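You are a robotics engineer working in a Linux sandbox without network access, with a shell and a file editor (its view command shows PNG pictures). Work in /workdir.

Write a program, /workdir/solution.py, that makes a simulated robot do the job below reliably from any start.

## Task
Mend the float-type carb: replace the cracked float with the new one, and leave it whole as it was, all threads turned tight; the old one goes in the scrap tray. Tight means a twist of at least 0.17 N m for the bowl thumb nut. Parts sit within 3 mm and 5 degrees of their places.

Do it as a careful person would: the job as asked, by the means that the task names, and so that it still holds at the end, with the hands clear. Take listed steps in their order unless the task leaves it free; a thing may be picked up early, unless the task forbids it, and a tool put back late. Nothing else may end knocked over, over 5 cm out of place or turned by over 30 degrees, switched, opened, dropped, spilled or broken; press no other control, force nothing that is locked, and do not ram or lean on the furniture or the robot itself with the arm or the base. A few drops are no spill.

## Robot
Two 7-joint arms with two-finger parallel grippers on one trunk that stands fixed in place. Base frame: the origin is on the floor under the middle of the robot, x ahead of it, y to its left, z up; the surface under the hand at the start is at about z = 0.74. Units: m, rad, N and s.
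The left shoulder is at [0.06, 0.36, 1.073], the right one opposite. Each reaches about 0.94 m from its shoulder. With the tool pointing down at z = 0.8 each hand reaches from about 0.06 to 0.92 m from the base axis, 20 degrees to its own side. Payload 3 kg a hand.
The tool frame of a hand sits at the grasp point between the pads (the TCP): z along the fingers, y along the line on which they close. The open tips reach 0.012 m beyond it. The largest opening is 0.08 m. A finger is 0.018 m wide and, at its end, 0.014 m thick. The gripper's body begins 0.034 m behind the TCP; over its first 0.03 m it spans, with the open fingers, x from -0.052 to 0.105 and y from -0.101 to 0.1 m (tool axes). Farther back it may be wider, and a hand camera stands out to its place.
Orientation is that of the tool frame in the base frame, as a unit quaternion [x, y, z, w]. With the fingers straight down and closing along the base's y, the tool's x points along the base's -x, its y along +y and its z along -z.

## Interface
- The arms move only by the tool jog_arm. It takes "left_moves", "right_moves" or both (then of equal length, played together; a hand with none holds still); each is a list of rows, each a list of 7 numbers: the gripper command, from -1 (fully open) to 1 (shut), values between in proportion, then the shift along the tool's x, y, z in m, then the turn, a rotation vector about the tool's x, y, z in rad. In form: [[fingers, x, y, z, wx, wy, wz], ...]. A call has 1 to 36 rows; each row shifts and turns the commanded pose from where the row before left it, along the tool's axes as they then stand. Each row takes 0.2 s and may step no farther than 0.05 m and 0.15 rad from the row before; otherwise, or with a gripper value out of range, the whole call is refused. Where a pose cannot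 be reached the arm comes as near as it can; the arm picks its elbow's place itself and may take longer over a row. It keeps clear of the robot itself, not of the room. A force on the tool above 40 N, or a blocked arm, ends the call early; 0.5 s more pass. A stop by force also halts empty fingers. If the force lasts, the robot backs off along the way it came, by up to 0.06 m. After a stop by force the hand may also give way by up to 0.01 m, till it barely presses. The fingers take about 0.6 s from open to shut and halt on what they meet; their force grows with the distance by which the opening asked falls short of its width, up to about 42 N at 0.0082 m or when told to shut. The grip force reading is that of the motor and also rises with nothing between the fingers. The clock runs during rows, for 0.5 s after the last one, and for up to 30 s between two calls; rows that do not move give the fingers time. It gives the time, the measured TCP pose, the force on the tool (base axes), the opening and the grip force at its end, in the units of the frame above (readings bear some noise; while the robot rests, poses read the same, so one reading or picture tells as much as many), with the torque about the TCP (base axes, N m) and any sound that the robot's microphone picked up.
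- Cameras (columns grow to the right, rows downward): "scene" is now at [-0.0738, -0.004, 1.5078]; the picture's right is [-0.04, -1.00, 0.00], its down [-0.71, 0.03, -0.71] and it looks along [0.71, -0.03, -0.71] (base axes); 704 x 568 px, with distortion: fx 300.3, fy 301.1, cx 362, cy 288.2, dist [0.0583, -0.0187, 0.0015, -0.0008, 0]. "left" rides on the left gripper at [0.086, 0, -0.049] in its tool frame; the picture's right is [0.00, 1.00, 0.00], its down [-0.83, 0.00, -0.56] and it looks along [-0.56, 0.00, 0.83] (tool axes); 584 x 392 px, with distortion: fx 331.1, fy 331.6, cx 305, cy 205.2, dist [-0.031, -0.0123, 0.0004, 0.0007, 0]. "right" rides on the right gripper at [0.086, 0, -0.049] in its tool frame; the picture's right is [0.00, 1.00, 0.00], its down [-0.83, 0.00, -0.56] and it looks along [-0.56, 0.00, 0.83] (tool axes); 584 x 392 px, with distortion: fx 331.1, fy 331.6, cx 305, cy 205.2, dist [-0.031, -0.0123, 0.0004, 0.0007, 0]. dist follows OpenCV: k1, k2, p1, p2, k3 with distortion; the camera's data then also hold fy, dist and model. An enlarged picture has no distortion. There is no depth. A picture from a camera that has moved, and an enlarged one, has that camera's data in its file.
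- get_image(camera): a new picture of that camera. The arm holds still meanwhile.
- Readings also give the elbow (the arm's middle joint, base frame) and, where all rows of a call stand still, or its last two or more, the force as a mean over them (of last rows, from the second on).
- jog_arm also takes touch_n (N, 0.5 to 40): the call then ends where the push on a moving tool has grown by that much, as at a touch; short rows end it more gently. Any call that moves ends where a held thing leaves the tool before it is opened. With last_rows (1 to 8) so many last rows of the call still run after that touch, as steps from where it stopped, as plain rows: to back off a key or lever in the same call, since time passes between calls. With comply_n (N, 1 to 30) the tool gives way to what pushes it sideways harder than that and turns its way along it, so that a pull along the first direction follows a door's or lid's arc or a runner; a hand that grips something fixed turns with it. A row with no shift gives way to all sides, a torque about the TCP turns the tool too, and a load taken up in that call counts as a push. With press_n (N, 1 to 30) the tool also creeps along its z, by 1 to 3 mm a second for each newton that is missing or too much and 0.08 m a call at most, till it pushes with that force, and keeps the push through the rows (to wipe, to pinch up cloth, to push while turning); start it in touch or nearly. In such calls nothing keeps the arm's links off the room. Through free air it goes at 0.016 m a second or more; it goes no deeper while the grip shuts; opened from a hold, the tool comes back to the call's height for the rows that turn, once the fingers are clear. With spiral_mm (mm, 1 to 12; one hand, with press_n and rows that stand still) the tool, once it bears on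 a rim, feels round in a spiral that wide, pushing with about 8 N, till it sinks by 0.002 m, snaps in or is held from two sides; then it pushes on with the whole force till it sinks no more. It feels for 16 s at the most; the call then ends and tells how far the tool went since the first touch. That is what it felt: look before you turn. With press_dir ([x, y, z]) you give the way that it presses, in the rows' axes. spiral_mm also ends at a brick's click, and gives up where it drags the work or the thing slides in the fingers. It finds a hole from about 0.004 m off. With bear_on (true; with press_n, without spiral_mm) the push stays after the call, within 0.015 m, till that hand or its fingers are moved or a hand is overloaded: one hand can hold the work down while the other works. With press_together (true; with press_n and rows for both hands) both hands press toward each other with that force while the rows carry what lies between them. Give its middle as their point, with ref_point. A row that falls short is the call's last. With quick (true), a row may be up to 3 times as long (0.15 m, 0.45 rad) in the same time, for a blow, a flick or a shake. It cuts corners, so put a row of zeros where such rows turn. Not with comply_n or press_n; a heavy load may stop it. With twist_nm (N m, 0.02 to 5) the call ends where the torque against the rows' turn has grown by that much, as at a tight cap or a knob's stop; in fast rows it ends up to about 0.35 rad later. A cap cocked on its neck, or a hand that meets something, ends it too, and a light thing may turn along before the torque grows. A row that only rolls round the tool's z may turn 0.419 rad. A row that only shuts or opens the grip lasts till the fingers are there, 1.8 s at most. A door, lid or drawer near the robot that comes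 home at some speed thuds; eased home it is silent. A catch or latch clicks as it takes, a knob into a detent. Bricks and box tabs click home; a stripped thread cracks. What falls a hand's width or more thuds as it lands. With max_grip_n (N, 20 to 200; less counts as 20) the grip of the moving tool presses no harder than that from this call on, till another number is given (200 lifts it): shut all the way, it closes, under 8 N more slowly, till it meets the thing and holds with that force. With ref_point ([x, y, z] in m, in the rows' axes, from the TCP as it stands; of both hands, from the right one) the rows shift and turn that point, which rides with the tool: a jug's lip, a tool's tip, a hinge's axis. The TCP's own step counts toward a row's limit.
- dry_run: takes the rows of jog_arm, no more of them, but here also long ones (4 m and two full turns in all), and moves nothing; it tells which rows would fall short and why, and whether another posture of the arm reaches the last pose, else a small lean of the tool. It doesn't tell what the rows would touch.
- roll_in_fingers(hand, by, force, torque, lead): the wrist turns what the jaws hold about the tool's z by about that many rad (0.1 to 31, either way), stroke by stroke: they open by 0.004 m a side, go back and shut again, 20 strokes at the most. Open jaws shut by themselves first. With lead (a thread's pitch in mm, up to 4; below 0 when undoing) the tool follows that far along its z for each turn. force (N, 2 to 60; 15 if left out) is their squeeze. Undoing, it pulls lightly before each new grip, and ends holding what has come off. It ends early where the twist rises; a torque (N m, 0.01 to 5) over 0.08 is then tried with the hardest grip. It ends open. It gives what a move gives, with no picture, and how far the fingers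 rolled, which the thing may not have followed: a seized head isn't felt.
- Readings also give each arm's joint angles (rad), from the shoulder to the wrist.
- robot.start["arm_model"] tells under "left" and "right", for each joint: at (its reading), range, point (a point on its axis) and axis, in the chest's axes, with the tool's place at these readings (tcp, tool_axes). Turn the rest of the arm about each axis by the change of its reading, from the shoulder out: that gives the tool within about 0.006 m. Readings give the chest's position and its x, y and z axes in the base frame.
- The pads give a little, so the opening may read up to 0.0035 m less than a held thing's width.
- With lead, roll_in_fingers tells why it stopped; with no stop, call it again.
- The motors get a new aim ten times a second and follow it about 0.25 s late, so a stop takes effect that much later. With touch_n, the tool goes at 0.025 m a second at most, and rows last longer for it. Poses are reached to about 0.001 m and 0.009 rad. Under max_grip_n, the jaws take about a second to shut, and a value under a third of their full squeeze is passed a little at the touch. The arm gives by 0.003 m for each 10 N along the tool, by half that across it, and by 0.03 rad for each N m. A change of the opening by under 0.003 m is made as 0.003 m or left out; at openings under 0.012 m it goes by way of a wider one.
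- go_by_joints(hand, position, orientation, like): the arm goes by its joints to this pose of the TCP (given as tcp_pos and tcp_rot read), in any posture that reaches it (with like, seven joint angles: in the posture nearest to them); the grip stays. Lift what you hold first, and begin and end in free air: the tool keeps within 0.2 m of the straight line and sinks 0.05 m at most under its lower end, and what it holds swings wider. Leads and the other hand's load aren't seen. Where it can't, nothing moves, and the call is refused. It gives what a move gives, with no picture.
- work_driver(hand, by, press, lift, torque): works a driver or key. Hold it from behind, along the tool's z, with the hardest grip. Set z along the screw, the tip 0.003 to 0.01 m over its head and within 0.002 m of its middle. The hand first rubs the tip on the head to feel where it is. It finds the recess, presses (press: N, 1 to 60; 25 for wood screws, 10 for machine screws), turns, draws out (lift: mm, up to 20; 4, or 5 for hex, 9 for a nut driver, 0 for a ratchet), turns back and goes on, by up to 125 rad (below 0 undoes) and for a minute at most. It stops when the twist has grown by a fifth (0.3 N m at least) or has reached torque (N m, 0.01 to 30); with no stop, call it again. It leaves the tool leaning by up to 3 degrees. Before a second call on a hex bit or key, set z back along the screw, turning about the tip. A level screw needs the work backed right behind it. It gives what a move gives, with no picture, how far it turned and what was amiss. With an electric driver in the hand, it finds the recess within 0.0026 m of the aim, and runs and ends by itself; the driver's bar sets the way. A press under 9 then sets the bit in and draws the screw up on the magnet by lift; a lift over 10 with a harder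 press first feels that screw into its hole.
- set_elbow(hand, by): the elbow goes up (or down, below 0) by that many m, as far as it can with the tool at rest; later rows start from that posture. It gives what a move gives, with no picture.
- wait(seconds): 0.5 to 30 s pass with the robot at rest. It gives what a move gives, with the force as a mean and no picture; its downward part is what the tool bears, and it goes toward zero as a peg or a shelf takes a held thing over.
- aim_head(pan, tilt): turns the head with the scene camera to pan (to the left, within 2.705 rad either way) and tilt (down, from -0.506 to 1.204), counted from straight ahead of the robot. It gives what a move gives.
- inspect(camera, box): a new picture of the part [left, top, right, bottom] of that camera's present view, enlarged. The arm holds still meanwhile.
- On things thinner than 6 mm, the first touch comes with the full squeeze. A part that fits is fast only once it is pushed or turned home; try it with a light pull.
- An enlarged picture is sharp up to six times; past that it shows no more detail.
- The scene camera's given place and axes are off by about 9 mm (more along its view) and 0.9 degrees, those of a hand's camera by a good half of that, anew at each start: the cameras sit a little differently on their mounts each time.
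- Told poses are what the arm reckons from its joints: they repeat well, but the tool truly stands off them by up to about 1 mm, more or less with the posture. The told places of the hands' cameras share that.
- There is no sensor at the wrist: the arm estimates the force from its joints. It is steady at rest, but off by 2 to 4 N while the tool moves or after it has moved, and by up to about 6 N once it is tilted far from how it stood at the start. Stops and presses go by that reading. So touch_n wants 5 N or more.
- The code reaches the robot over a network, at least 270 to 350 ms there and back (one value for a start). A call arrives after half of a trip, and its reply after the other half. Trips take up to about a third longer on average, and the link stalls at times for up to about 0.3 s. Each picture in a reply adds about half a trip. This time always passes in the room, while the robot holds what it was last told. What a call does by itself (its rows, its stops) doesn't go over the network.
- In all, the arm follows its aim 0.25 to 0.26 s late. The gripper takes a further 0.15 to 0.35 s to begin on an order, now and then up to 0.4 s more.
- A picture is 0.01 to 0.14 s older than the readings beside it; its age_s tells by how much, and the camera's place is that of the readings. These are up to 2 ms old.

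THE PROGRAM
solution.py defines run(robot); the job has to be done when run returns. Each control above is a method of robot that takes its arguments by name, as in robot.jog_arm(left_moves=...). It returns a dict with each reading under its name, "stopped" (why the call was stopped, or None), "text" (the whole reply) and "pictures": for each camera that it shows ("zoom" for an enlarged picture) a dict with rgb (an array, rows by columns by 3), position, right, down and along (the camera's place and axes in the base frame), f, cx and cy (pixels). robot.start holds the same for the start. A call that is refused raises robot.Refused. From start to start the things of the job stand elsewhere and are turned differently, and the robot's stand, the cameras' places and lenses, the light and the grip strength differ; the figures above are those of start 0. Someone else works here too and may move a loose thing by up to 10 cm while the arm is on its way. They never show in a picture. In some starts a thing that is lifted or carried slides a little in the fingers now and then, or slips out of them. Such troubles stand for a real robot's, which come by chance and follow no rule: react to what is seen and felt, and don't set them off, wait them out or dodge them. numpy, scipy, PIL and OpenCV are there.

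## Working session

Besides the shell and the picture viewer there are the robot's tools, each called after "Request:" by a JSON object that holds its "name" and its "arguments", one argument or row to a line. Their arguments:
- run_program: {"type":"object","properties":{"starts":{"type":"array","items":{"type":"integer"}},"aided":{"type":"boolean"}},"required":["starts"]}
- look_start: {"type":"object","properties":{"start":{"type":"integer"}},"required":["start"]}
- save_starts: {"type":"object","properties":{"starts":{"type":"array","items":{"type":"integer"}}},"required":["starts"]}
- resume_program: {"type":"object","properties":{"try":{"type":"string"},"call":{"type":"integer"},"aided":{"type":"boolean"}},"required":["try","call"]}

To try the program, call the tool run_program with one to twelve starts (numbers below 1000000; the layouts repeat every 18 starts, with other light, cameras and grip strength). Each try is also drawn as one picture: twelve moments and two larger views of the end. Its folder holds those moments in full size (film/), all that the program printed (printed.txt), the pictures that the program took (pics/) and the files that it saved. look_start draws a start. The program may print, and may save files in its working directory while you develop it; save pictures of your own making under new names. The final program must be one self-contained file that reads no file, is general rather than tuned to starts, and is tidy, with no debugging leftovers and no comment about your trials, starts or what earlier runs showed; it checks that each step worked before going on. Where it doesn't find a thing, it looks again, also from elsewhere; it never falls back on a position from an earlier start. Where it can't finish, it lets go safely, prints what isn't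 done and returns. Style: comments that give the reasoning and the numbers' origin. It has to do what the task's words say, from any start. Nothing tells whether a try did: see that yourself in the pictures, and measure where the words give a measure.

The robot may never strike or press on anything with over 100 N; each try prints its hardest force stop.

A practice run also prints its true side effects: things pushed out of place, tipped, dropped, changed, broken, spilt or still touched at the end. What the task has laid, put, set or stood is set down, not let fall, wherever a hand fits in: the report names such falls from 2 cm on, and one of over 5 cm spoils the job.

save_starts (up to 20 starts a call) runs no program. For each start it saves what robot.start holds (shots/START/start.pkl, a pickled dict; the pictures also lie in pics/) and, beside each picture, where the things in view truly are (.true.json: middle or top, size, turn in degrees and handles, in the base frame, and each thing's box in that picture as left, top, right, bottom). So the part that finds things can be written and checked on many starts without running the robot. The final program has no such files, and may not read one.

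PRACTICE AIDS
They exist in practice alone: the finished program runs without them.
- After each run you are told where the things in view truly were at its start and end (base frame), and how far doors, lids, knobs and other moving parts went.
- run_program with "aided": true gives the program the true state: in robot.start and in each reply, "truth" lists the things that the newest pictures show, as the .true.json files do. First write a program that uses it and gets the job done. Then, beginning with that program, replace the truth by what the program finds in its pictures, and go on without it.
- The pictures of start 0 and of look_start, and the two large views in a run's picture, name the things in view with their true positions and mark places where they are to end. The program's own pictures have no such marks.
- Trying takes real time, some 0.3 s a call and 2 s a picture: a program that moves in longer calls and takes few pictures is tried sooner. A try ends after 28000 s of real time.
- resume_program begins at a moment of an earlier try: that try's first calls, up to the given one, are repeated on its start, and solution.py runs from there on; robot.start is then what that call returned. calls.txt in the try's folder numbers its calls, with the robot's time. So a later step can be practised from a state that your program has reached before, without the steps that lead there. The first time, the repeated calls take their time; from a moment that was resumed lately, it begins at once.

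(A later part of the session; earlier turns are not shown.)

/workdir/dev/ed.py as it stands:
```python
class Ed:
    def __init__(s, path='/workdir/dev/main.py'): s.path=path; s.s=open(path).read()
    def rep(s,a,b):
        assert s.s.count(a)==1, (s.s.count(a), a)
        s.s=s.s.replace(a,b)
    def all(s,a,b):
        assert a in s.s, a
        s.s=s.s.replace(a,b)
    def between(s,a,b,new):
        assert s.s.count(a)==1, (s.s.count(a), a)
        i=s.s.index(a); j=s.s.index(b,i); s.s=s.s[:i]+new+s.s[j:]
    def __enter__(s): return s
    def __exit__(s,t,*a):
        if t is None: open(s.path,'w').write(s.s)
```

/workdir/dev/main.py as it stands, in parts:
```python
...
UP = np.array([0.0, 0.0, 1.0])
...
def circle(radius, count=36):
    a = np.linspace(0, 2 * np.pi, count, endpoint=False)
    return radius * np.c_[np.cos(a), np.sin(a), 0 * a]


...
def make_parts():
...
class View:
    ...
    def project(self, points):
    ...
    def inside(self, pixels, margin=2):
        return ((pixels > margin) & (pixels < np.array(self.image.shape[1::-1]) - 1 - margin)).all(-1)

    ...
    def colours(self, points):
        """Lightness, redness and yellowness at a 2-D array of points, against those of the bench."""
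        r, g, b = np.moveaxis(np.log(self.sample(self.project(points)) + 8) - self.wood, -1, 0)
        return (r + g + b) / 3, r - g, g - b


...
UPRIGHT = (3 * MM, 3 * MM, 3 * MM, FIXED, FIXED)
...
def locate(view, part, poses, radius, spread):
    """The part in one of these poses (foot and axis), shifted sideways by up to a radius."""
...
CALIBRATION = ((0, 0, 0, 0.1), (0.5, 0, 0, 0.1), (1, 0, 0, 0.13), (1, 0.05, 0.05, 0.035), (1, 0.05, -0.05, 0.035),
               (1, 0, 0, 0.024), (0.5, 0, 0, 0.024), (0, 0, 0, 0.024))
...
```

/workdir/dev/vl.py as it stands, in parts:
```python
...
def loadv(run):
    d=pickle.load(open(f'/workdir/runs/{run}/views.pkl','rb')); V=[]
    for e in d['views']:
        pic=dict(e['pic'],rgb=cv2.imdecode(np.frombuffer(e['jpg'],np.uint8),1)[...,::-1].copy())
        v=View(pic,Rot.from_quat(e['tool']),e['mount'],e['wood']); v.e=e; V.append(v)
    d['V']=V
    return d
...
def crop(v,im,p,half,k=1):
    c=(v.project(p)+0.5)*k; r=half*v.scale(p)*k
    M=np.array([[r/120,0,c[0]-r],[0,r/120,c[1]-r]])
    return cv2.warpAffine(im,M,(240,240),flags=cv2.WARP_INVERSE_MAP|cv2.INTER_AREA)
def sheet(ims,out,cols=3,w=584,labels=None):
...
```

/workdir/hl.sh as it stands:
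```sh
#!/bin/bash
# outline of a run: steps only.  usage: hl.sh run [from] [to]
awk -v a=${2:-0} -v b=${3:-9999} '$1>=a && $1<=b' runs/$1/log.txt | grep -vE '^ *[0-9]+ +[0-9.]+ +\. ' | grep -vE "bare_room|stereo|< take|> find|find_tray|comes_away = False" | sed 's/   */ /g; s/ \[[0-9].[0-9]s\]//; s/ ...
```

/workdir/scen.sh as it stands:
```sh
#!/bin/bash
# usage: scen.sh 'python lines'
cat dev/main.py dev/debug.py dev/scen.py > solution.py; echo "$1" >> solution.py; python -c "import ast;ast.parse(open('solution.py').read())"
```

```bash
cd /workdir; python dev/sm.py 029; ./hl.sh 029_start111 118 260 200 | head -90
```

```text
start101 calibrate2 park4 take5  rolls 0.017 | float:z0.802 y-90 bowl:z0.798 washer:z0.836 nut:z0.84
start102 calibrate4 park4 take5 feel_for_key1 trim1  rolls 0.035 | float:z0.802 y-88 bowl:z0.798 washer:z0.836 nut:z0.84
start103 park4 take5 spiral1 rolls 0.017 | float:z0.802 y-92 bowl:z0.798 washer:z0.836 nut:z0.84
start104 calibrate2 park4 take6  rolls 0.279 | float:z0.802 y-91 bowl:z0.798 washer:z0.836 nut:z0.84
start105 park4 take6 put_on5  rolls 0.035 | float:z0.802 y-87 bowl:z0.798 washer:z0.836 nut:z0.84
    drop 134 cracked float  [ 0.67 -0.0003 0.9 ] [ 0.6836 -0.1586 0.9201] -> ([0.682, -0.163, 0.753], 0)
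    drop 199 float bowl  [0.5404 0.1055 0.7709] [0.5403 0.1055 0.8996] -> ([0.534, 0.096, 0.759], 0)
start106 park5 take9 put_on7 spiral3 rolls 0.035 | float:z0.802 y-90 bowl:z0.798 washer:z0.836 nut:z0.84
    drop 219 float bowl  [0.6066 0.1298 0.9013] [0.7083 0.0587 0.9008] -> ([0.478, 0.135, 0.761], 5)
    drop 291 float bowl  [0.5733 0.1226 0.7714] [0.5741 0.1223 0.8998] -> ([0.558, 0.054, 0.759], 0)
start107   rolls 0.367 | float:z0.802 y-90 bowl:z0.798 washer:z0.836 nut:z0.84
start108 park4 take7 put_on5  rolls 0.035 | float:z0.802 y-90 bowl:z0.798 washer:z0.836 nut:z0.84
    drop 167 new float  [0.7479 0.0328 0.9 ] [0.7277 0.0369 0.9012] -> ([0.734, 0.037, 0.752], 9)
start109 take5  rolls 0.384 | float:z0.802 y-90 bowl:z0.798 washer:z0.836 nut:z0.84
start110 park4 take5  rolls 0.017 | float:z0.802 y-89 bowl:z0.798 washer:z0.836 nut:z0.84
start111 calibrate20 park4 take19  rolls | float:z0.74 y-5 bowl:z0.74 washer:z0.74 nut:z0.74
start112 calibrate2 park4 take6  rolls 0.035 | float:z0.802 y-91 bowl:z0.798 washer:z0.836 nut:z0.84
118 220.2 > set_down float bowl [ 0.6549 -0.0962 0.7403] 0 0
122 232.4 < set_down = True 
122 232.4 > spot float bowl [ 0.6549 -0.0962 0.9003] 0
125 235.0 < spot = True 
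125 235.0 > bring cracked float tray
125 235.0 > take_off cracked float
130 246.7 > park cracked float
133 249.6 > set_down cracked float [0.6789 0.0878 0.7403] 0 0
137 262.0 < set_down = True 
137 262.0 > spot cracked float [0.6789 0.0878 0.9003] 0
140 264.8 < spot = True 
140 264.8 > take cracked float False
144 268.5 < choose_grasp cracked float False = (right,0,0) TRUE [0.68, 0.088] z[0.74, 0.759] yaw-90.0
148 279.0 > calibrate cracked float
150 281.6 < locate v28 cracked float <7> 0.035 (0.003,0.003,0.003) = S([0.6812 0.0884 0.7443] ax=[0. 0. 1.] e=0.74 c=0.99) TRUE [0.68, 0.088] z[0.74, 0.759] yaw-90.0
152 285.2 < locate v29 cracked float <7> 0.035 (0.003,0.003,0.003) = None TRUE [0.68, 0.088] z[0.74, 0.759] yaw-90.0
154 288.9 < locate v30 cracked float <7> 0.035 (0.003,0.003,0.003) = S([0.6793 0.0877 0.7405] ax=[-0. 0. 1.] e=0.74 c=0.99) TRUE [0.68, 0.088] z[0.74, 0.759] yaw-90.0
156 290.7 < locate v31 cracked float <7> 0.035 (0.003,0.003,0.003) = S([0.6806 0.0878 0.742 ] ax=[-0. -0. 1.] e=0.79 c=0.93) TRUE [0.68, 0.088] z[0.74, 0.759] yaw-90.0
158 293.6 < locate v32 cracked float <7> 0.035 (0.003,0.003,0.003) = S([0.68 0.0881 0.74 ] ax=[-0. -0. 1.] e=0.76 c=0.89) TRUE [0.68, 0.088] z[0.74, 0.759] yaw-90.0
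160 295.5 < locate v33 cracked float <7> 0.035 (0.003,0.003,0.003) = S([0.6803 0.0878 0.74 ] ax=[-0. 0. 1.] e=0.77 c=0.98) TRUE [0.68, 0.088] z[0.74, 0.759] yaw-90.0
162 299.3 < locate v34 cracked float <7> 0.035 (0.003,0.003,0.003) = None TRUE [0.68, 0.088] z[0.74, 0.759] yaw-90.0
164 303.1 < locate v35 cracked float <7> 0.035 (0.003,0.003,0.003) = S([0.6808 0.0878 0.7402] ax=[0. 0. 1.] e=0.74 c=0.97) TRUE [0.68, 0.088] z[0.74, 0.759] yaw-90.0
166 309.6 > spot cracked float [0.6795 0.0871 0.9003] 0
168 313.8 < spot = True 
168 313.8 > take cracked float False
168 313.8 < choose_grasp cracked float False = (right,0,0) TRUE [0.68, 0.088] z[0.74, 0.759] yaw-90.0
172 324.8 > calibrate cracked float
174 327.4 < locate v38 cracked float <7> 0.035 (0.003,0.003,0.003) = S([0.6813 0.0882 0.7443] ax=[0. 0. 1.] e=0.73 c=0.99) TRUE [0.68, 0.088] z[0.74, 0.759] yaw-90.0
176 331.2 < locate v39 cracked float <7> 0.035 (0.003,0.003,0.003) = None TRUE [0.68, 0.088] z[0.74, 0.759] yaw-90.0
178 334.9 < locate v40 cracked float <7> 0.035 (0.003,0.003,0.003) = S([0.6792 0.0877 0.7407] ax=[-0. -0. 1.] e=0.77 c=0.98) TRUE [0.68, 0.088] z[0.74, 0.759] yaw-90.0
180 336.9 < locate v41 cracked float <7> 0.035 (0.003,0.003,0.003) = S([0.6805 0.0877 0.7421] ax=[-0. -0. 1.] e=0.80 c=0.92) TRUE [0.68, 0.088] z[0.74, 0.759] yaw-90.0
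182 338.9 < locate v42 cracked float <7> 0.035 (0.003,0.003,0.003) = S([0.6797 0.0885 0.7401] ax=[-0. -0. 1.] e=0.78 c=0.89) TRUE [0.68, 0.088] z[0.74, 0.759] yaw-90.0
184 340.8 < locate v43 cracked float <7> 0.035 (0.003,0.003,0.003) = S([0.6802 0.0877 0.7401] ax=[-0. 0. 1.] e=0.76 c=0.96) TRUE [0.68, 0.088] z[0.74, 0.759] yaw-90.0
186 344.4 < locate v44 cracked float <7> 0.035 (0.003,0.003,0.003) = None TRUE [0.68, 0.088] z[0.74, 0.759] yaw-90.0
188 348.1 < locate v45 cracked float <7> 0.035 (0.003,0.003,0.003) = S([0.6807 0.088 0.7397] ax=[0. 0. 1.] e=0.75 c=0.97) TRUE [0.68, 0.088] z[0.74, 0.759] yaw-90.0
190 354.5 > spot cracked float [0.6791 0.087 0.9003] 0
192 358.7 < spot = True 
192 358.7 > take cracked float False
192 358.7 < choose_grasp cracked float False = (right,0,0) TRUE [0.68, 0.088] z[0.74, 0.759] yaw-90.0
196 369.0 > calibrate cracked float
198 371.0 < locate v48 cracked float <7> 0.035 (0.003,0.003,0.003) = S([0.6822 0.0881 0.7427] ax=[0. 0. 1.] e=0.73 c=0.98) TRUE [0.68, 0.088] z[0.74, 0.759] yaw-90.0
200 374.7 < locate v49 cracked float <7> 0.035 (0.003,0.003,0.003) = None TRUE [0.68, 0.088] z[0.74, 0.759] yaw-90.0
202 378.4 < locate v50 cracked float <7> 0.035 (0.003,0.003,0.003) = S([0.6793 0.0876 0.7416] ax=[-0. -0. 1.] e=0.76 c=0.99) TRUE [0.68, 0.088] z[0.74, 0.759] yaw-90.0
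204 380.2 < locate v51 cracked float <7> 0.035 (0.003,0.003,0.003) = S([0.6809 0.0874 0.7425] ax=[-0. -0. 1.] e=0.81 c=0.92) TRUE [0.68, 0.088] z[0.74, 0.759] yaw-90.0
206 382.2 < locate v52 cracked float <7> 0.035 (0.003,0.003,0.003) = S([0.6794 0.0885 0.7399] ax=[-0. -0. 1.] e=0.75 c=0.90) TRUE [0.68, 0.088] z[0.74, 0.759] yaw-90.0
208 384.2 < locate v53 cracked float <7> 0.035 (0.003,0.003,0.003) = S([0.6803 0.0873 0.7406] ax=[0. 0. 1.] e=0.74 c=0.95) TRUE [0.68, 0.088] z[0.74, 0.759] yaw-90.0
210 387.9 < locate v54 cracked float <7> 0.035 (0.003,0.003,0.003) = None TRUE [0.68, 0.088] z[0.74, 0.759] yaw-90.0
212 391.6 < locate v55 cracked float <7> 0.035 (0.003,0.003,0.003) = S([0.6809 0.0872 0.7398] ax=[0. 0. 1.] e=0.75 c=0.97) TRUE [0.68, 0.088] z[0.74, 0.759] yaw-90.0
214 398.6 > spot cracked float [0.6793 0.0872 0.9003] 0
216 402.8 < spot = True 
216 402.8 > take cracked float False
216 402.8 < choose_grasp cracked float False = (right,0,0) TRUE [0.68, 0.088] z[0.74, 0.759] yaw-90.0
220 414.4 > calibrate cracked float
222 416.4 < locate v58 cracked float <7> 0.035 (0.003,0.003,0.003) = S([0.682 0.0882 0.7428] ax=[0. 0. 1.] e=0.73 c=0.98) TRUE [0.68, 0.088] z[0.74, 0.759] yaw-90.0
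224 420.1 < locate v59 cracked float <7> 0.035 (0.003,0.003,0.003) = None TRUE [0.68, 0.088] z[0.74, 0.759] yaw-90.0
226 423.8 < locate v60 cracked float <7> 0.035 (0.003,0.003,0.003) = S([0.6791 0.0877 0.7415] ax=[-0. 0. 1.] e=0.75 c=0.98) TRUE [0.68, 0.088] z[0.74, 0.759] yaw-90.0
228 425.7 < locate v61 cracked float <7> 0.035 (0.003,0.003,0.003) = S([0.6809 0.0872 0.7428] ax=[-0. -0. 1.] e=0.80 c=0.93) TRUE [0.68, 0.088] z[0.74, 0.759] yaw-90.0
230 427.7 < locate v62 cracked float <7> 0.035 (0.003,0.003,0.003) = S([0.6791 0.0886 0.7391] ax=[-0. -0. 1.] e=0.77 c=0.86) TRUE [0.68, 0.088] z[0.74, 0.759] yaw-90.0
232 429.6 < locate v63 cracked float <7> 0.035 (0.003,0.003,0.003) = S([0.68 0.0879 0.7394] ax=[-0. 0. 1.] e=0.75 c=0.98) TRUE [0.68, 0.088] z[0.74, 0.759] yaw-90.0
234 433.3 < locate v64 cracked float <7> 0.035 (0.003,0.003,0.003) = None TRUE [0.68, 0.088] z[0.74, 0.759] yaw-90.0
236 436.9 < locate v65 cracked float <7> 0.035 (0.003,0.003,0.003) = S([0.6809 0.0879 0.7395] ax=[0. 0. 1.] e=0.72 c=0.97) TRUE [0.68, 0.088] z[0.74, 0.759] yaw-90.0
238 443.9 > spot cracked float [0.6794 0.0875 0.9003] 0
240 448.1 < spot = True 
240 448.1 > take cracked float False
240 448.1 < choose_grasp cracked float False = (right,0,0) TRUE [0.68, 0.088] z[0.74, 0.759] yaw-90.0
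244 458.2 > calibrate cracked float
246 460.1 < locate v68 cracked float <7> 0.035 (0.003,0.003,0.003) = S([0.6819 0.0881 0.7428] ax=[0. 0. 1.] e=0.72 c=0.99) TRUE [0.68, 0.088] z[0.74, 0.759] yaw-90.0
248 464.6 < locate v69 cracked float <7> 0.035 (0.003,0.003,0.003) = None TRUE [0.68, 0.088] z[0.74, 0.759] yaw-90.0
250 468.2 < locate v70 cracked float <7> 0.035 (0.003,0.003,0.003) = S([0.6789 0.0874 0.7418] ax=[-0. 0. 1.] e=0.75 c=0.97) TRUE [0.68, 0.088] z[0.74, 0.759] yaw-90.0
252 470.0 < locate v71 cracked float <7> 0.035 (0.003,0.003,0.003) = S([0.681 0.0878 0.7426] ax=[-0. -0. 1.] e=0.81 c=0.92) TRUE [0.68, 0.088] z[0.74, 0.759] yaw-90.0
254 472.1 < locate v72 cracked float <7> 0.035 (0.003,0.003,0.003) = S([0.6801 0.0882 0.74 ] ax=[-0. -0. 1.] e=0.75 c=0.92) TRUE [0.68, 0.088] z[0.74, 0.759] yaw-90.0
256 473.9 < locate v73 cracked float <7> 0.035 (0.003,0.003,0.003) = S([0.6802 0.0878 0.7397] ax=[-0. -0. 1.] e=0.76 c=0.98) TRUE [0.68, 0.088] z[0.74, 0.759] yaw-90.0
258 477.6 < locate v74 cracked float <7> 0.035 (0.003,0.003,0.003) = None TRUE [0.68, 0.088] z[0.74, 0.759] yaw-90.0
260 481.4 < locate v75 cracked float <7> 0.035 (0.003,0.003,0.003) = S([0.681 0.0878 0.7395] ax=[0. 0. 1.] e=0.75 c=0.98) TRUE [0.68, 0.088] z[0.74, 0.759] yaw-90.0
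```

```bash
cd /workdir/dev && python vl.py 029_start111 4 350 28 29 30 31 32 33 34 35; cd ..; ./hl.sh 029_start102 0 400 170 | grep -E "calibrate|locate.*<7>|mount|choose" | cut -c1-130 | head -50
```

```text
 6 9.5 > calibrate thumb nut
 8 11.4 < locate v2 thumb nut <7> 0.035 (0.003,0.003,0.003) = S([ 0.671 -0.0028 0.8447] ax=[-0. 0. 1.] e=0.60 c=1.00) TRUE [0.67, 
 10 15.1 < locate v3 thumb nut <7> 0.035 (0.003,0.003,0.003) = None TRUE [0.67, 0.0] z[0.84, 0.854] yaw-90.0
 12 18.7 < locate v4 thumb nut <7> 0.035 (0.003,0.003,0.003) = S([0.6676 0.0018 0.84 ] ax=[-0. -0. 1.] e=0.62 c=1.00) TRUE [0.67, 
 14 21.0 < locate v5 thumb nut <7> 0.035 (0.003,0.003,0.003) = S([0.6708 0.0005 0.8396] ax=[-0. -0. 1.] e=0.72 c=1.00) TRUE [0.67,
 16 23.8 < locate v6 thumb nut <7> 0.035 (0.003,0.003,0.003) = S([ 0.6708 -0.001 0.8401] ax=[-0. 0. 1.] e=0.70 c=1.00) TRUE [0.67,
 18 26.4 < locate v7 thumb nut <7> 0.035 (0.003,0.003,0.003) = S([ 0.6706 -0.0008 0.8404] ax=[-0. -0. 1.] e=0.71 c=1.00) TRUE [0.6
 20 30.8 < locate v8 thumb nut <7> 0.035 (0.003,0.003,0.003) = None TRUE [0.67, 0.0] z[0.84, 0.854] yaw-90.0
 22 34.4 < locate v9 thumb nut <7> 0.035 (0.003,0.003,0.003) = S([ 0.669 -0.0004 0.8406] ax=[0. 0. 1.] e=0.76 c=1.00) TRUE [0.67, 
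 25 37.9 > calibrate thumb nut
 27 40.0 < locate v11 thumb nut <7> 0.035 (0.003,0.003,0.003) = None TRUE [0.67, 0.0] z[0.84, 0.854] yaw-90.0
 33 51.7 > calibrate thumb nut
 35 53.6 < locate v14 thumb nut <7> 0.035 (0.003,0.003,0.003) = S([0.6662 0.0032 0.8398] ax=[-0. -0. 1.] e=0.61 c=1.00) TRUE [0.67
 37 57.2 < locate v15 thumb nut <7> 0.035 (0.003,0.003,0.003) = S([0.6731 0.0029 0.8399] ax=[ 0. -0. 1.] e=0.63 c=1.00) TRUE [0.67
 39 60.9 < locate v16 thumb nut <7> 0.035 (0.003,0.003,0.003) = S([ 0.6694 -0.0006 0.84 ] ax=[-0. -0. 1.] e=0.63 c=1.00) TRUE [0.6
 41 62.9 < locate v17 thumb nut <7> 0.035 (0.003,0.003,0.003) = S([ 0.6695 -0.0001 0.8404] ax=[-0. -0. 1.] e=0.70 c=1.00) TRUE [0.
 43 65.0 < locate v18 thumb nut <7> 0.035 (0.003,0.003,0.003) = S([ 0.6697 -0.001 0.8407] ax=[-0. 0. 1.] e=0.70 c=1.00) TRUE [0.67
 45 66.9 < locate v19 thumb nut <7> 0.035 (0.003,0.003,0.003) = S([ 0.6701 -0.0007 0.8405] ax=[-0. -0. 1.] e=0.73 c=1.00) TRUE [0.
 47 70.5 < locate v20 thumb nut <7> 0.035 (0.003,0.003,0.003) = S([ 0.6696 -0. 0.8405] ax=[ 0. -0. 1.] e=0.70 c=1.00) TRUE [0.67, 
 47 70.5 mount [-2.36 -3.44 -1.31] [ 0.06 -0.11 0.08] [ 0.6695 -0.0004 0.854 ] 0.8
 49 74.2 < locate v21 thumb nut <7> 0.035 (0.003,0.003,0.003) = S([ 0.6687 -0.0004 0.8409] ax=[0. 0. 1.] e=0.75 c=1.00) TRUE [0.67
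 49 74.2 mount [-2.33 -3.48 -1.24] [ 0.04 -0.12 0.07] [ 0.6695 -0.0004 0.854 ] 1.0
 49 74.2 < calibrate = <8> 
 52 81.0 mount [-2.33 -3.48 -1.34] [ 0.04 -0.12 0.07] [ 0.6695 -0.0004 0.8541] 1.0
169 306.2 < choose_grasp cracked float False = (right,0,0) TRUE [0.492, 0.08] z[0.74, 0.759] yaw-88.0
173 315.6 > calibrate cracked float
175 317.6 < locate v39 cracked float <7> 0.035 (0.003,0.003,0.003) = S([0.4951 0.0769 0.7416] ax=[-0. -0. 1.] e=0.74 c=0.97) TRUE 
177 322.1 < locate v40 cracked float <7> 0.035 (0.003,0.003,0.003) = S([0.4943 0.0823 0.741 ] ax=[0. 0. 1.] e=0.80 c=0.71) TRUE [0
179 325.9 < locate v41 cracked float <7> 0.035 (0.003,0.003,0.003) = S([0.4922 0.079 0.7408] ax=[0. 0. 1.] e=0.76 c=1.00) TRUE [0.
181 327.8 < locate v42 cracked float <7> 0.035 (0.003,0.003,0.003) = S([0.4924 0.0793 0.7402] ax=[ 0. -0. 1.] e=0.85 c=0.99) TRUE 
183 329.8 < locate v43 cracked float <7> 0.035 (0.003,0.003,0.003) = S([0.4923 0.0789 0.7393] ax=[0. 0. 1.] e=0.82 c=0.97) TRUE [0
185 331.8 < locate v44 cracked float <7> 0.035 (0.003,0.003,0.003) = S([0.4923 0.0798 0.7403] ax=[-0. -0. 1.] e=0.77 c=1.00) TRUE 
187 335.4 < locate v45 cracked float <7> 0.035 (0.003,0.003,0.003) = S([0.4919 0.0793 0.7404] ax=[-0. 0. 1.] e=0.81 c=0.74) TRUE [
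187 335.4 mount [0.31 3.33 0.82] [ 0.45 0.87 -0.17] [0.492 0.0793 0.7591] 2.9
189 339.1 < locate v46 cracked float <7> 0.035 (0.003,0.003,0.003) = S([0.492 0.0793 0.7402] ax=[0. 0. 1.] e=0.75 c=0.97) TRUE [0.
189 339.1 mount [0.3 3.22 0.83] [ 0.41 0.87 -0.17] [0.492 0.0793 0.7591] 2.9
189 339.1 < calibrate = <8> 
219 386.9 < choose_grasp new float True = (left,-1.571,0) TRUE [0.603, 0.186] z[0.74, 0.759] yaw14.0
254 463.2 < choose_grasp float bowl True = (left,0,0) TRUE [0.58, -0.097] z[0.74, 0.778] yaw-90.0
279 514.8 < choose_grasp fibre washer True = (left,0,0) TRUE [0.541, 0.047] z[0.74, 0.744] yaw-90.0
303 561.0 < choose_grasp thumb nut True = (left,0,0) TRUE [0.537, -0.034] z[0.74, 0.754] yaw-106.0
```

View /workdir/pics/s.png

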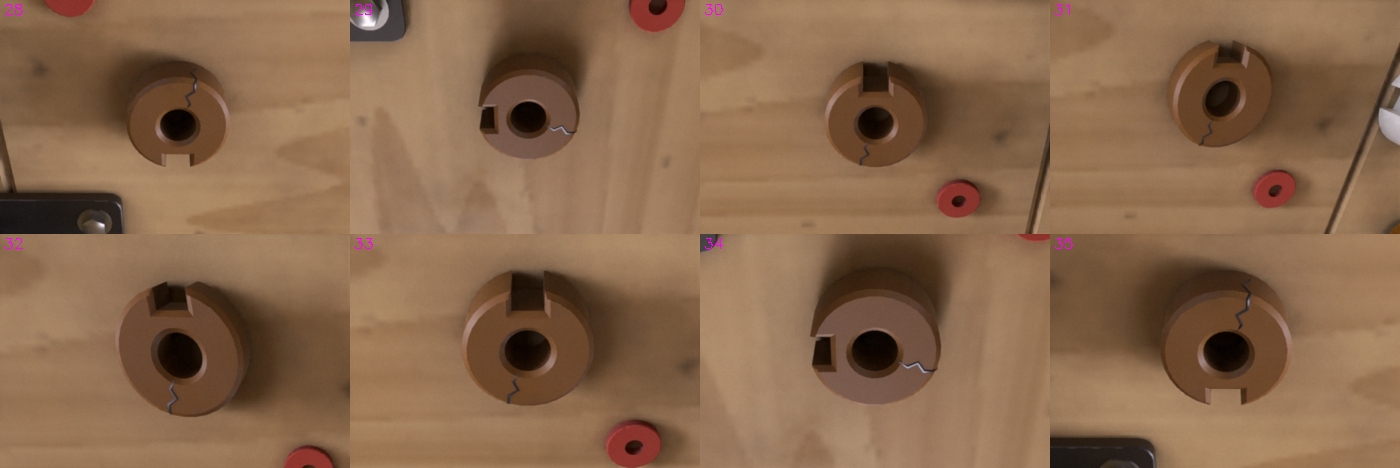

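```bash
cd /workdir/dev && cat > t43.py <<'EOF'
from vl import *
import glob
parts={p.name:p for p in make_parts()}; NM={'thumb nut': 'bowl thumb nut', 'fibre washer': 'fiber washer'}
ims=[];lab=[];n=0
for r in sorted(glob.glob('/workdir/runs/029*')+glob.glob('/workdir/runs/022*')):
    d=loadv(r.split('/')[-1]); cnt=0
    for i,v in enumerate(d['V']):
        for u in v.e['uses']:
            if u[0]=='locate' and u[2] is None and len(u[1][1])<=7:
                p=parts[u[1][0]]; t=v.e['truth'].get(NM.get(p.name,p.name))
                if t is None or t['tilt']: continue
                pos=np.array([*t['centre'][:2],t['foot_top_z'][0]])
                if not v.inside(v.project(pos)): continue
                s=locate(v,p,[(pos+z*UP,UP) for z in (-0.006,0,0.006)],0.008,UPRIGHT)
                fits=[w[2] for w in v.e['uses'] if w[0]=='fit']; b=max(fits,key=lambda f:f['edges'])
                face=b['pos']+circle(0.7*p.radius)+p.height*UP
                col=[np.median(c).round(2) for c in v.colours(face[None])]
                cnt+=1
                if cnt<=3:
                    print(r.split('/')[-1],i,p.name,f"e={b['edges']:.2f} c={b['colour']:.2f}",col,'err',(b['pos']-pos).round(3))
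                    ims.append(crop(v,v.picture['rgb'],pos+p.height*UP,p.radius+0.012)); lab.append(f'{r[-3:]} {i}')
sheet(ims[:24],'/workdir/pics/s.png',8,170,lab)
EOF
python t43.py
```

```text
022_start16 38 float bowl e=0.88 c=0.28 [np.float32(-0.09), np.float32(-0.02), np.float32(0.08)] err [0.    0.    0.001]
022_start21 4 thumb nut e=0.62 c=0.00 [np.float32(0.69), np.float32(-0.18), np.float32(-0.27)] err [-0.024 -0.005  0.012]
022_start21 37 cracked float e=0.76 c=0.29 [np.float32(-0.21), np.float32(0.01), np.float32(-0.19)] err [ 0.    -0.     0.001]
029_start101 29 cracked float e=0.75 c=0.36 [np.float32(-0.16), np.float32(0.06), np.float32(-0.11)] err [ 0.001  0.002 -0.002]
029_start102 3 thumb nut e=0.74 c=0.36 [np.float32(0.41), np.float32(-0.2), np.float32(-0.17)] err [ 0.002  0.001 -0.   ]
029_start102 8 thumb nut e=0.75 c=0.27 [np.float32(0.46), np.float32(-0.2), np.float32(-0.32)] err [-0. -0.  0.]
029_start111 29 cracked float e=0.74 c=0.23 [np.float32(-0.15), np.float32(0.04), np.float32(-0.11)] err [0.    0.001 0.   ]
029_start111 34 cracked float e=0.73 c=0.22 [np.float32(-0.14), np.float32(0.04), np.float32(-0.11)] err [ 0.001  0.    -0.   ]
029_start111 39 cracked float e=0.74 c=0.20 [np.float32(-0.17), np.float32(0.04), np.float32(-0.1)] err [-0.     0.001  0.001]
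029_start112 48 new float e=0.11 c=0.00 [np.float32(0.09), np.float32(-0.01), np.float32(-0.01)] err [ 0.028 -0.042  0.001]
```

View /workdir/pics/s.png

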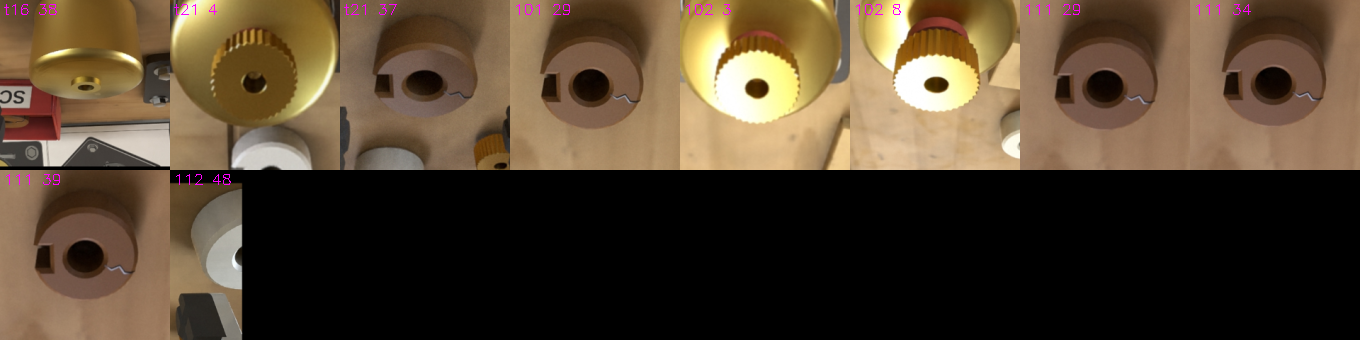

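```bash
cd /workdir/dev && cat > e11.py <<'EOF'
from ed import Ed
with Ed() as e:
    e.rep("""    return max((s for s in sightings if s.edges > least and s.colour > 0.4),
""","""    return max((s for s in sightings if s.edges > least and s.colour > np.interp(s.edges, [0.6, 0.72], [0.4, 0.1])),
""")
    e.rep("""        for half_turns, *offset in CALIBRATION:
            yaw = -hand.side * np.pi * half_turns
""","""        aside = next(self.asides)
        for done, (half_turns, *offset) in enumerate(CALIBRATION):
            yaw = hand.side * (aside - np.pi * half_turns)
""")
    e.rep("""            elif not sights:
                break
        hand.calibrated = len(sights) >= len(CALIBRATION) - 1 and worst < 5
        if not hand.calibrated:
            hand.mount = np.zeros(6)
            return None
""","""            elif done - len(sights) >= 2:
                break
        hand.calibrated = len(sights) >= len(CALIBRATION) - 2 and worst < 5
        if not hand.calibrated:
            hand.mount = np.zeros(6)
            return None
""")
    e.rep("        aside = next(self.asides)\n","        aside = next(hand.asides)\n")
    e.rep("        self.mount, self.calibrated, self.wood = np.zeros(6), False, None\n","        self.mount, self.calibrated, self.wood = np.zeros(6), False, None\n        self.asides = cycle((0.0, 0.45, -0.45))\n")
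    e.rep("from itertools import product","from itertools import cycle, product")
EOF
python e11.py; cd ..; ./hl.sh 029_start106 205 345 170 | grep -vE "can_go|crossing|> spot|< spot" | head -90
```

```text
207 433.6 > identify float bowl ([0.606 0.1295 0.7411],[0.6108 0.1232 0.7411],[0.8811 0.0631 0.7411]) 0.0267
208 433.6 < locate v41 float bowl <98> 0.0267 (0.003,0.003,0.002) = S([0.6062 0.1297 0.7407] ax=[0.01 0. 1. ] e=0.80 c=0.84) TRUE [0.606, 0.129] z[0.74, 0.778] yaw-103.0
210 437.7 < locate v42 float bowl <98> 0.012 (0.003,0.003,0.002) = S([0.6064 0.1298 0.7406] ax=[0.01 0.01 1. ] e=0.79 c=0.73) TRUE [0.606, 0.129] z[0.74, 0.778] yaw-103.0
210 437.7 POSE float bowl [0.6061 0.1297 0.7574] -> [0.6061 0.1297 0.7571] [0. 0. 1.] TRUE [0.606, 0.129] z[0.74, 0.778] yaw-103.0
210 437.7 < identify = True 
210 437.7 > take float bowl True
210 437.7 < choose_grasp float bowl True = (right,0,0) TRUE [0.606, 0.129] z[0.74, 0.778] yaw-103.0
212 440.9 < locate v43 float bowl (([0.6061 0.1297 0.7411],[0. 0. 1.])) 0.012 (0.003,0.003,1e-05) = S([0.6065 0.1299 0.7411] ax=[0. 0. 1.] e=0.81 c=0.84) TRUE [0.606, 0.1
214 446.9 < locate v44 float bowl (([0.6065 0.1299 0.7411],[0. 0. 1.])) 0.012 (0.003,0.003,1e-05) = S([0.6067 0.1298 0.7411] ax=[0. 0. 1.] e=0.83 c=0.98) TRUE [0.606, 0.1
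217 452.7 > put_on float bowl
219 455.9 | heard: thud
219 455.9 DROP float bowl between [0.6066 0.1298 0.9013] [0.7083 0.0587 0.9008]
227 470.1 > identify float bowl ([0.9851 0.0752 0.7411]) 0.0267
228 470.1 < locate v49 float bowl <98> 0.0267 (0.003,0.003,0.002) = None TRUE [0.478, 0.135] z[0.739, 0.784] yaw-180.0 tilt5
228 470.1 < identify = False 
230 474.9 > identify float bowl ([0.9656 0.072 0.7411],[0.5217 0.0186 0.7411]) 0.0267
231 474.9 < locate v51 float bowl <98> 0.0267 (0.003,0.003,0.002) = None TRUE [0.478, 0.135] z[0.739, 0.784] yaw-180.0 tilt5
232 474.9 < locate v52 float bowl <98> 0.0267 (0.003,0.003,0.002) = None TRUE [0.478, 0.135] z[0.739, 0.784] yaw-180.0 tilt5
232 474.9 < identify = False 
234 481.7 > identify float bowl ([0.8775 0.0672 0.7411],[0.9609 0.0706 0.7411]) 0.0267
235 481.7 < locate v54 float bowl <98> 0.0267 (0.003,0.003,0.002) = None TRUE [0.478, 0.135] z[0.739, 0.784] yaw-180.0 tilt5
236 481.7 < locate v55 float bowl <98> 0.0267 (0.003,0.003,0.002) = None TRUE [0.478, 0.135] z[0.739, 0.784] yaw-180.0 tilt5
236 481.7 < identify = False 
238 489.1 > identify float bowl () 0.0267
238 489.1 < identify = False 
240 492.4 > identify float bowl ([ 0.9331 -0.2256 0.7411],[0.873 0.0748 0.7411],[0.9531 0.1115 0.7411]) 0.0267
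241 492.4 < locate v58 float bowl <98> 0.0267 (0.003,0.003,0.002) = S([ 0.9245 -0.2086 0.7652] ax=[-0.71 -0.55 0.43] e=0.45 c=0.51) TRUE [0.478, 0.135] z[0.739, 0.784] ya
242 492.4 < locate v59 float bowl <98> 0.0267 (0.003,0.003,0.002) = None TRUE [0.478, 0.135] z[0.739, 0.784] yaw-180.0 tilt5
243 492.4 < locate v60 float bowl <98> 0.0267 (0.003,0.003,0.002) = None TRUE [0.478, 0.135] z[0.739, 0.784] yaw-180.0 tilt5
245 503.1 < locate v61 float bowl <98> 0.012 (0.003,0.003,0.002) = None TRUE [0.478, 0.135] z[0.739, 0.784] yaw-180.0 tilt5
247 506.1 < locate v62 float bowl <98> 0.012 (0.003,0.003,0.002) = None TRUE [0.478, 0.135] z[0.739, 0.784] yaw-180.0 tilt5
247 506.1 < identify = False 
249 513.5 > identify float bowl ([0.4762 0.1356 0.7411],[0.4708 0.1336 0.7411],[0.5376 0.0268 0.7411]) 0.0267
250 513.5 < locate v64 float bowl <98> 0.0267 (0.003,0.003,0.002) = S([0.4758 0.1358 0.7427] ax=[ 0.05 -0.05 1. ] e=0.85 c=0.88) TRUE [0.478, 0.135] z[0.739, 0.784] yaw-1
252 519.8 < locate v65 float bowl <98> 0.012 (0.003,0.003,0.002) = S([0.4765 0.1361 0.7423] ax=[ 0.04 -0.07 1. ] e=0.89 c=0.84) TRUE [0.478, 0.135] z[0.739, 0.784] yaw-18
252 519.8 POSE float bowl [0.4772 0.1349 0.759 ] -> [0.4772 0.1349 0.7571] [0. 0. 1.] TRUE [0.478, 0.135] z[0.739, 0.784] yaw-180.0 tilt5
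252 519.8 < identify = True 
252 519.8 > take float bowl True
256 528.0 < choose_grasp float bowl True = (right,-0.8727,0) TRUE [0.478, 0.135] z[0.739, 0.784] yaw-180.0 tilt5
258 531.2 < locate v68 float bowl (([0.4772 0.1349 0.7411],[0. 0. 1.])) 0.012 (0.003,0.003,1e-05) = None TRUE [0.478, 0.135] z[0.739, 0.784] yaw-180.0 tilt5
260 534.1 > identify float bowl ([0.4829 0.1296 0.7411],[0.5229 0.0161 0.7411],[0.6985 0.0363 0.7471]) 0.0267
261 534.1 < locate v70 float bowl <98> 0.0267 (0.003,0.003,0.002) = S([0.4767 0.136 0.7425] ax=[ 0.07 -0.06 1. ] e=0.80 c=0.89) TRUE [0.478, 0.135] z[0.739, 0.784] yaw-18
263 538.8 < locate v71 float bowl <98> 0.012 (0.003,0.003,0.002) = S([0.4766 0.1359 0.7429] ax=[ 0.06 -0.06 1. ] e=0.86 c=0.95) TRUE [0.478, 0.135] z[0.739, 0.784] yaw-18
263 538.8 POSE float bowl [0.4774 0.1351 0.7593] -> [0.4774 0.1351 0.7595] [ 0.07 -0.06 1. ] TRUE [0.478, 0.135] z[0.739, 0.784] yaw-180.0 tilt5
263 538.8 < identify = True 
263 538.8 > take float bowl True
264 538.8 < choose_grasp float bowl True = (right,-0.7426,-0.35) TRUE [0.478, 0.135] z[0.739, 0.784] yaw-180.0 tilt5
269 553.3 > park float bowl
273 557.4 > set_down float bowl [0.5742 0.1222 0.7411] -0 -0.44
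277 570.3 < set_down = True 
280 573.6 > identify float bowl ([0.5732 0.1224 0.7411],[0.5781 0.1164 0.7411],[0.8718 0.063 0.7411]) 0.0267
281 573.6 < locate v74 float bowl <98> 0.0267 (0.003,0.003,0.002) = S([0.5734 0.1225 0.7406] ax=[0.01 0. 1. ] e=0.78 c=0.83) TRUE [0.574, 0.122] z[0.74, 0.778] yaw-137.0
283 578.4 < locate v75 float bowl <98> 0.012 (0.003,0.003,0.002) = S([0.5734 0.1225 0.741 ] ax=[ 0.01 -0.01 1. ] e=0.85 c=0.89) TRUE [0.574, 0.122] z[0.74, 0.778] yaw-137
283 578.4 POSE float bowl [0.5733 0.1226 0.7575] -> [0.5733 0.1226 0.7571] [0. 0. 1.] TRUE [0.574, 0.122] z[0.74, 0.778] yaw-137.0
283 578.4 < identify = True 
283 578.4 > take float bowl True
283 578.4 < choose_grasp float bowl True = (right,0.1745,0) TRUE [0.574, 0.122] z[0.74, 0.778] yaw-137.0
285 581.5 < locate v76 float bowl (([0.5733 0.1226 0.7411],[0. 0. 1.])) 0.012 (0.003,0.003,1e-05) = S([0.5736 0.1225 0.7411] ax=[0. 0. 1.] e=0.77 c=0.80) TRUE [0.574, 0.1
287 586.9 < locate v77 float bowl (([0.5736 0.1225 0.7411],[0. 0. 1.])) 0.012 (0.003,0.003,1e-05) = S([0.5738 0.1226 0.7411] ax=[0. 0. 1.] e=0.82 c=0.97) TRUE [0.574, 0.1
290 592.6 > put_on float bowl
291 594.8 DROP float bowl between [0.5733 0.1226 0.7714] [0.5741 0.1223 0.8998]
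293 596.0 > identify float bowl ([0.5583 0.0542 0.7411],[0.5558 0.0464 0.7411]) 0.0267
294 596.0 < locate v79 float bowl <98> 0.0267 (0.003,0.003,0.002) = S([0.5583 0.0541 0.7407] ax=[ 0.01 -0.01 1. ] e=0.81 c=0.92) TRUE [0.558, 0.054] z[0.74, 0.779] yaw-14
296 600.8 < locate v80 float bowl <98> 0.012 (0.003,0.003,0.002) = S([0.5586 0.0543 0.7396] ax=[0.02 0.02 1. ] e=0.82 c=0.75) TRUE [0.558, 0.054] z[0.74, 0.779] yaw-149.0
296 600.8 POSE float bowl [0.5584 0.0541 0.757 ] -> [0.5584 0.0541 0.7571] [0. 0. 1.] TRUE [0.558, 0.054] z[0.74, 0.779] yaw-149.0
296 600.8 < identify = True 
296 600.8 > take float bowl True
296 600.8 < choose_grasp float bowl True = (right,1.222,0) TRUE [0.558, 0.054] z[0.74, 0.779] yaw-149.0
298 604.8 < locate v81 float bowl (([0.5584 0.0541 0.7411],[0. 0. 1.])) 0.012 (0.003,0.003,1e-05) = S([0.5583 0.0542 0.7411] ax=[0. 0. 1.] e=0.71 c=0.66) TRUE [0.558, 0.0
300 610.0 < locate v82 float bowl (([0.5583 0.0542 0.7411],[0. 0. 1.])) 0.012 (0.003,0.003,1e-05) = S([0.5581 0.0547 0.7411] ax=[0. 0. 1.] e=0.80 c=0.55) TRUE [0.558, 0.0
303 615.8 > put_on float bowl
313 642.5 > bring fibre washer carb
315 648.3 > identify fibre washer ([0.4641 0.1482 0.7411],[ 0.7271 -0.1604 0.7451],[0.4679 0.1493 0.7411]) 0.012
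316 648.3 < locate v85 fibre washer <61> 0.012 (0.003,0.003,0.002) = S([0.4644 0.1484 0.7413] ax=[-0.01 0.01 1. ] e=0.91 c=1.00) TRUE [0.464, 0.149] z[0.74, 0.744] yaw-12
318 651.8 < locate v86 fibre washer <61> 0.012 (0.003,0.003,0.002) = S([0.464 0.1493 0.7453] ax=[ 0.02 -0.02 -1. ] e=0.92 c=1.00) TRUE [0.464, 0.149] z[0.74, 0.744] yaw-1
318 651.8 POSE fibre washer [0.4645 0.1488 0.742 ] -> [0.4645 0.1488 0.7431] [0. 0. 1.] TRUE [0.464, 0.149] z[0.74, 0.744] yaw-126.0
318 651.8 < identify = True 
318 651.8 > take fibre washer True
318 651.8 < choose_grasp fibre washer True = (right,-0.3491,0) TRUE [0.464, 0.149] z[0.74, 0.744] yaw-126.0
320 654.6 < locate v87 fibre washer (([0.4645 0.1488 0.7411],[0. 0. 1.])) 0.012 (0.003,0.003,1e-05) = S([0.4641 0.149 0.7411] ax=[-0. 0. 1.] e=0.91 c=1.00) TRUE [0.464, 0
322 661.2 < locate v88 fibre washer (([0.4641 0.149 0.7411],[0. 0. 1.])) 0.012 (0.003,0.003,1e-05) = S([0.4637 0.1493 0.7411] ax=[-0. 0. 1.] e=0.79 c=1.00) TRUE [0.464, 0
331 674.6 > put_on fibre washer
341 694.5 > bring thumb nut carb
343 700.5 > take thumb nut True
343 700.5 < choose_grasp thumb nut True = (right,0,0) TRUE [0.533, 0.019] z[0.74, 0.754] yaw97.0
345 702.8 < locate v91 thumb nut (([0.5326 0.0187 0.7411],[0. 0. 1.])) 0.012 (0.003,0.003,1e-05) = S([0.5329 0.0189 0.7411] ax=[0. 0. 1.] e=0.69 c=1.00) TRUE [0.533, 0.01
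```

```bash
cd /workdir && ./scen.sh "_scenario(('nut','washer','bowl'), [('bowl',4,_flip)], 1)"
```

```text
(no output)
```

Request:
{"name": "run_program", "arguments": {
  "starts": [111,2,7],
  "aided": true
}}

```text
start 111: the program ran to its end; ended at 544 s after 300 calls; force stops 0; side effects: none; picture: runs/030_start111/film.png
truly, at the start (base frame, m): new float middle [0.676, -0.009, 0.749], turned -5.0 degrees; float bowl middle [0.77, 0.0, 0.817], turned -90.0 degrees; fiber washer middle [0.77, 0.0, 0.838], turned -90.0 degrees; bowl thumb nut middle [0.77, 0.0, 0.847], turned -90.0 degrees; scrap tray top [0.778, -0.173, 0.744], turned -74.0 degrees; head nut middle [0.69, 0.33, 0.748], turned -90.0 degrees; washer peg middle [0.823, 0.176, 0.754], turned -58.0 degrees; push rod middle [0.873, 0.271, 0.801], turned -90.0 degrees; rocker arm middle [0.785, 0.295, 0.746], turned -90.0 degrees; head nut middle [0.69, 0.38, 0.748], turned -90.0 degrees; push rod middle [0.874, 0.32, 0.801], turned -90.0 degrees; rocker arm middle [0.785, 0.35, 0.746], turned -90.0 degrees; head nut middle [0.69, 0.43, 0.748], turned -90.0 degrees; scrap tray middle [0.778, -0.173, 0.754], turned -74.0 degrees; rocker nut middle [0.75, 0.415, 0.749], turned -90.0 degrees; push rod stand middle [0.875, 0.295, 0.758], turned -90.0 degrees
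truly, at the end (base frame, m): new float middle [0.703, -0.036, 0.749], turned -5.0 degrees; float bowl middle [0.663, 0.095, 0.759], turned -15.0 degrees; fiber washer middle [0.609, 0.053, 0.742], turned -18.0 degrees; bowl thumb nut middle [0.607, -0.037, 0.747], turned -93.0 degrees; cracked float middle [0.77, 0.0, 0.811], turned -90.0 degrees; scrap tray top [0.778, -0.173, 0.744], turned -74.0 degrees; head nut middle [0.69, 0.48, 0.748], turned -90.0 degrees; head nut middle [0.69, 0.43, 0.748], turned -90.0 degrees; head nut middle [0.69, 0.38, 0.748], turned -90.0 degrees; head nut middle [0.69, 0.33, 0.748], turned -90.0 degrees
Stopped: scenario over. Not done: thumb nut to the bench, fibre washer to the bench, float bowl to the bench, cracked float to the tray, new float to the carb, float bowl to the carb, fibre washer to the carb, thumb nut to the carb
t 544.0 calls 300

start 2: the program ran to its end; ended at 1059 s after 632 calls; force stops 0; side effects: none; picture: runs/030_start2/film.png
truly, at the start (base frame, m): new float middle [0.626, -0.032, 0.749], turned 176.0 degrees; float bowl middle [0.72, 0.0, 0.817], turned -90.0 degrees; fiber washer middle [0.72, 0.0, 0.838], turned -90.0 degrees; bowl thumb nut middle [0.72, 0.0, 0.847], turned -90.0 degrees; scrap tray top [0.718, -0.181, 0.744], turned -84.0 degrees; push rod middle [0.823, 0.271, 0.801], turned -90.0 degrees; head nut middle [0.64, 0.33, 0.748], turned -90.0 degrees; push rod middle [0.824, 0.321, 0.801], turned -90.0 degrees; rocker arm middle [0.735, 0.295, 0.746], turned -90.0 degrees; washer peg middle [0.789, 0.117, 0.754], turned -74.0 degrees; head nut middle [0.64, 0.38, 0.748], turned -90.0 degrees; rocker arm middle [0.735, 0.35, 0.746], turned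 -90.0 degrees; push rod stand middle [0.825, 0.295, 0.758], turned -90.0 degrees; rocker nut middle [0.7, 0.415, 0.749], turned -90.0 degrees; head nut middle [0.64, 0.43, 0.748], turned -90.0 degrees; blue valve spring middle [0.76, 0.415, 0.752], turned -90.0 degrees
truly, at the end (base frame, m): new float middle [0.626, -0.032, 0.749], turned 176.0 degrees; float bowl middle [0.483, -0.048, 0.767], turned 56.0 degrees; fiber washer middle [0.533, 0.048, 0.742], turned -90.0 degrees; bowl thumb nut middle [0.558, -0.031, 0.747], turned 83.0 degrees; cracked float middle [0.72, 0.0, 0.811], turned -90.0 degrees; scrap tray top [0.718, -0.181, 0.744], turned -84.0 degrees; head nut middle [0.64, 0.48, 0.748], turned -90.0 degrees; head nut middle [0.64, 0.43, 0.748], turned -90.0 degrees; head nut middle [0.64, 0.38, 0.748], turned -90.0 degrees; head nut middle [0.64, 0.33, 0.748], turned -90.0 degrees; rocker nut middle [0.7, 0.47, 0.749], turned -90.0 degrees; rocker nut middle [0.7, 0.415, 0.749], turned -90.0 degrees
DROP 235 float bowl [ 0.591 -0.112  0.773] [ 0.591 -0.112  0.901]
The float bowl slipped out of the fingers.
DROP 628 float bowl [ 0.59  -0.114  0.773] [ 0.59  -0.114  0.9  ]
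The float bowl slipped out of the fingers.
STUCK the float bowl could not be brought to the carb
Stopped: scenario over. Not done: thumb nut to the bench, fibre washer to the bench, float bowl to the bench, cracked float to the tray, new float to the carb, float bowl to the carb, fibre washer to the carb, thumb nut to the carb
t 1058.9 calls 632

start 7: the program ran to its end; ended at 656 s after 369 calls; force stops 1, the hardest at 40 N; side effects: none; picture: runs/030_start7/film.png
truly, at the start (base frame, m): new float middle [0.489, 0.056, 0.749], turned 130.0 degrees; float bowl middle [0.67, -0.05, 0.817], turned -90.0 degrees; fiber washer middle [0.67, -0.05, 0.838], turned -90.0 degrees; bowl thumb nut middle [0.67, -0.05, 0.847], turned -90.0 degrees; scrap tray top [0.628, -0.277, 0.744], turned -116.0 degrees; head nut middle [0.59, 0.28, 0.748], turned -90.0 degrees; washer peg middle [0.691, 0.141, 0.754], turned -74.0 degrees; push rod middle [0.773, 0.221, 0.801], turned -90.0 degrees; rocker arm middle [0.685, 0.245, 0.746], turned -90.0 degrees; head nut middle [0.59, 0.33, 0.748], turned -90.0 degrees; push rod middle [0.774, 0.271, 0.801], turned -90.0 degrees; rocker arm middle [0.685, 0.3, 0.746], turned -90.0 degrees; rocker nut middle [0.65, 0.365, 0.749], turned -90.0 degrees; head nut middle [0.59, 0.38, 0.748], turned -90.0 degrees; push rod stand middle [0.775, 0.245, 0.758], turned -90.0 degrees; scrap tray middle [0.628, -0.277, 0.754], turned -116.0 degrees
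truly, at the end (base frame, m): new float middle [0.489, 0.056, 0.749], turned 130.0 degrees; float bowl middle [0.548, -0.13, 0.759], turned 63.0 degrees; fiber washer middle [0.493, -0.09, 0.742], turned -90.0 degrees; bowl thumb nut middle [0.538, -0.05, 0.747], turned 137.0 degrees; cracked float middle [0.67, -0.05, 0.811], turned -90.0 degrees; scrap tray top [0.628, -0.277, 0.744], turned -116.0 degrees; head nut middle [0.59, 0.43, 0.748], turned -90.0 degrees; head nut middle [0.59, 0.38, 0.748], turned -90.0 degrees; head nut middle [0.59, 0.33, 0.748], turned -90.0 degrees; rocker nut middle [0.65, 0.42, 0.749], turned -90.0 degrees; rocker nut middle [0.65, 0.365, 0.749], turned -90.0 degrees; head nut middle [0.59, 0.28, 0.748], turned -90.0 degrees; scrap tray middle [0.628, -0.277, 0.754], turned -116.0 degrees; blue valve spring middle [0.71, 0.42, 0.752], turned -90.0 degrees; blue valve spring middle [0.71, 0.365, 0.752], turned -90.0 degrees
DROP 87 thumb nut [ 0.67  -0.051  0.9  ] [ 0.526 -0.05   0.901]
The thumb nut slipped out of the fingers.
DROP 178 float bowl [ 0.514 -0.161  0.774] [ 0.513 -0.162  0.887]
The float bowl slipped out of the fingers.
Stopped: scenario over. Not done: thumb nut to the bench, fibre washer to the bench, float bowl to the bench, cracked float to the tray, new float to the carb, float bowl to the carb, fibre washer to the carb, thumb nut to the carb
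t 655.8 calls 369
```

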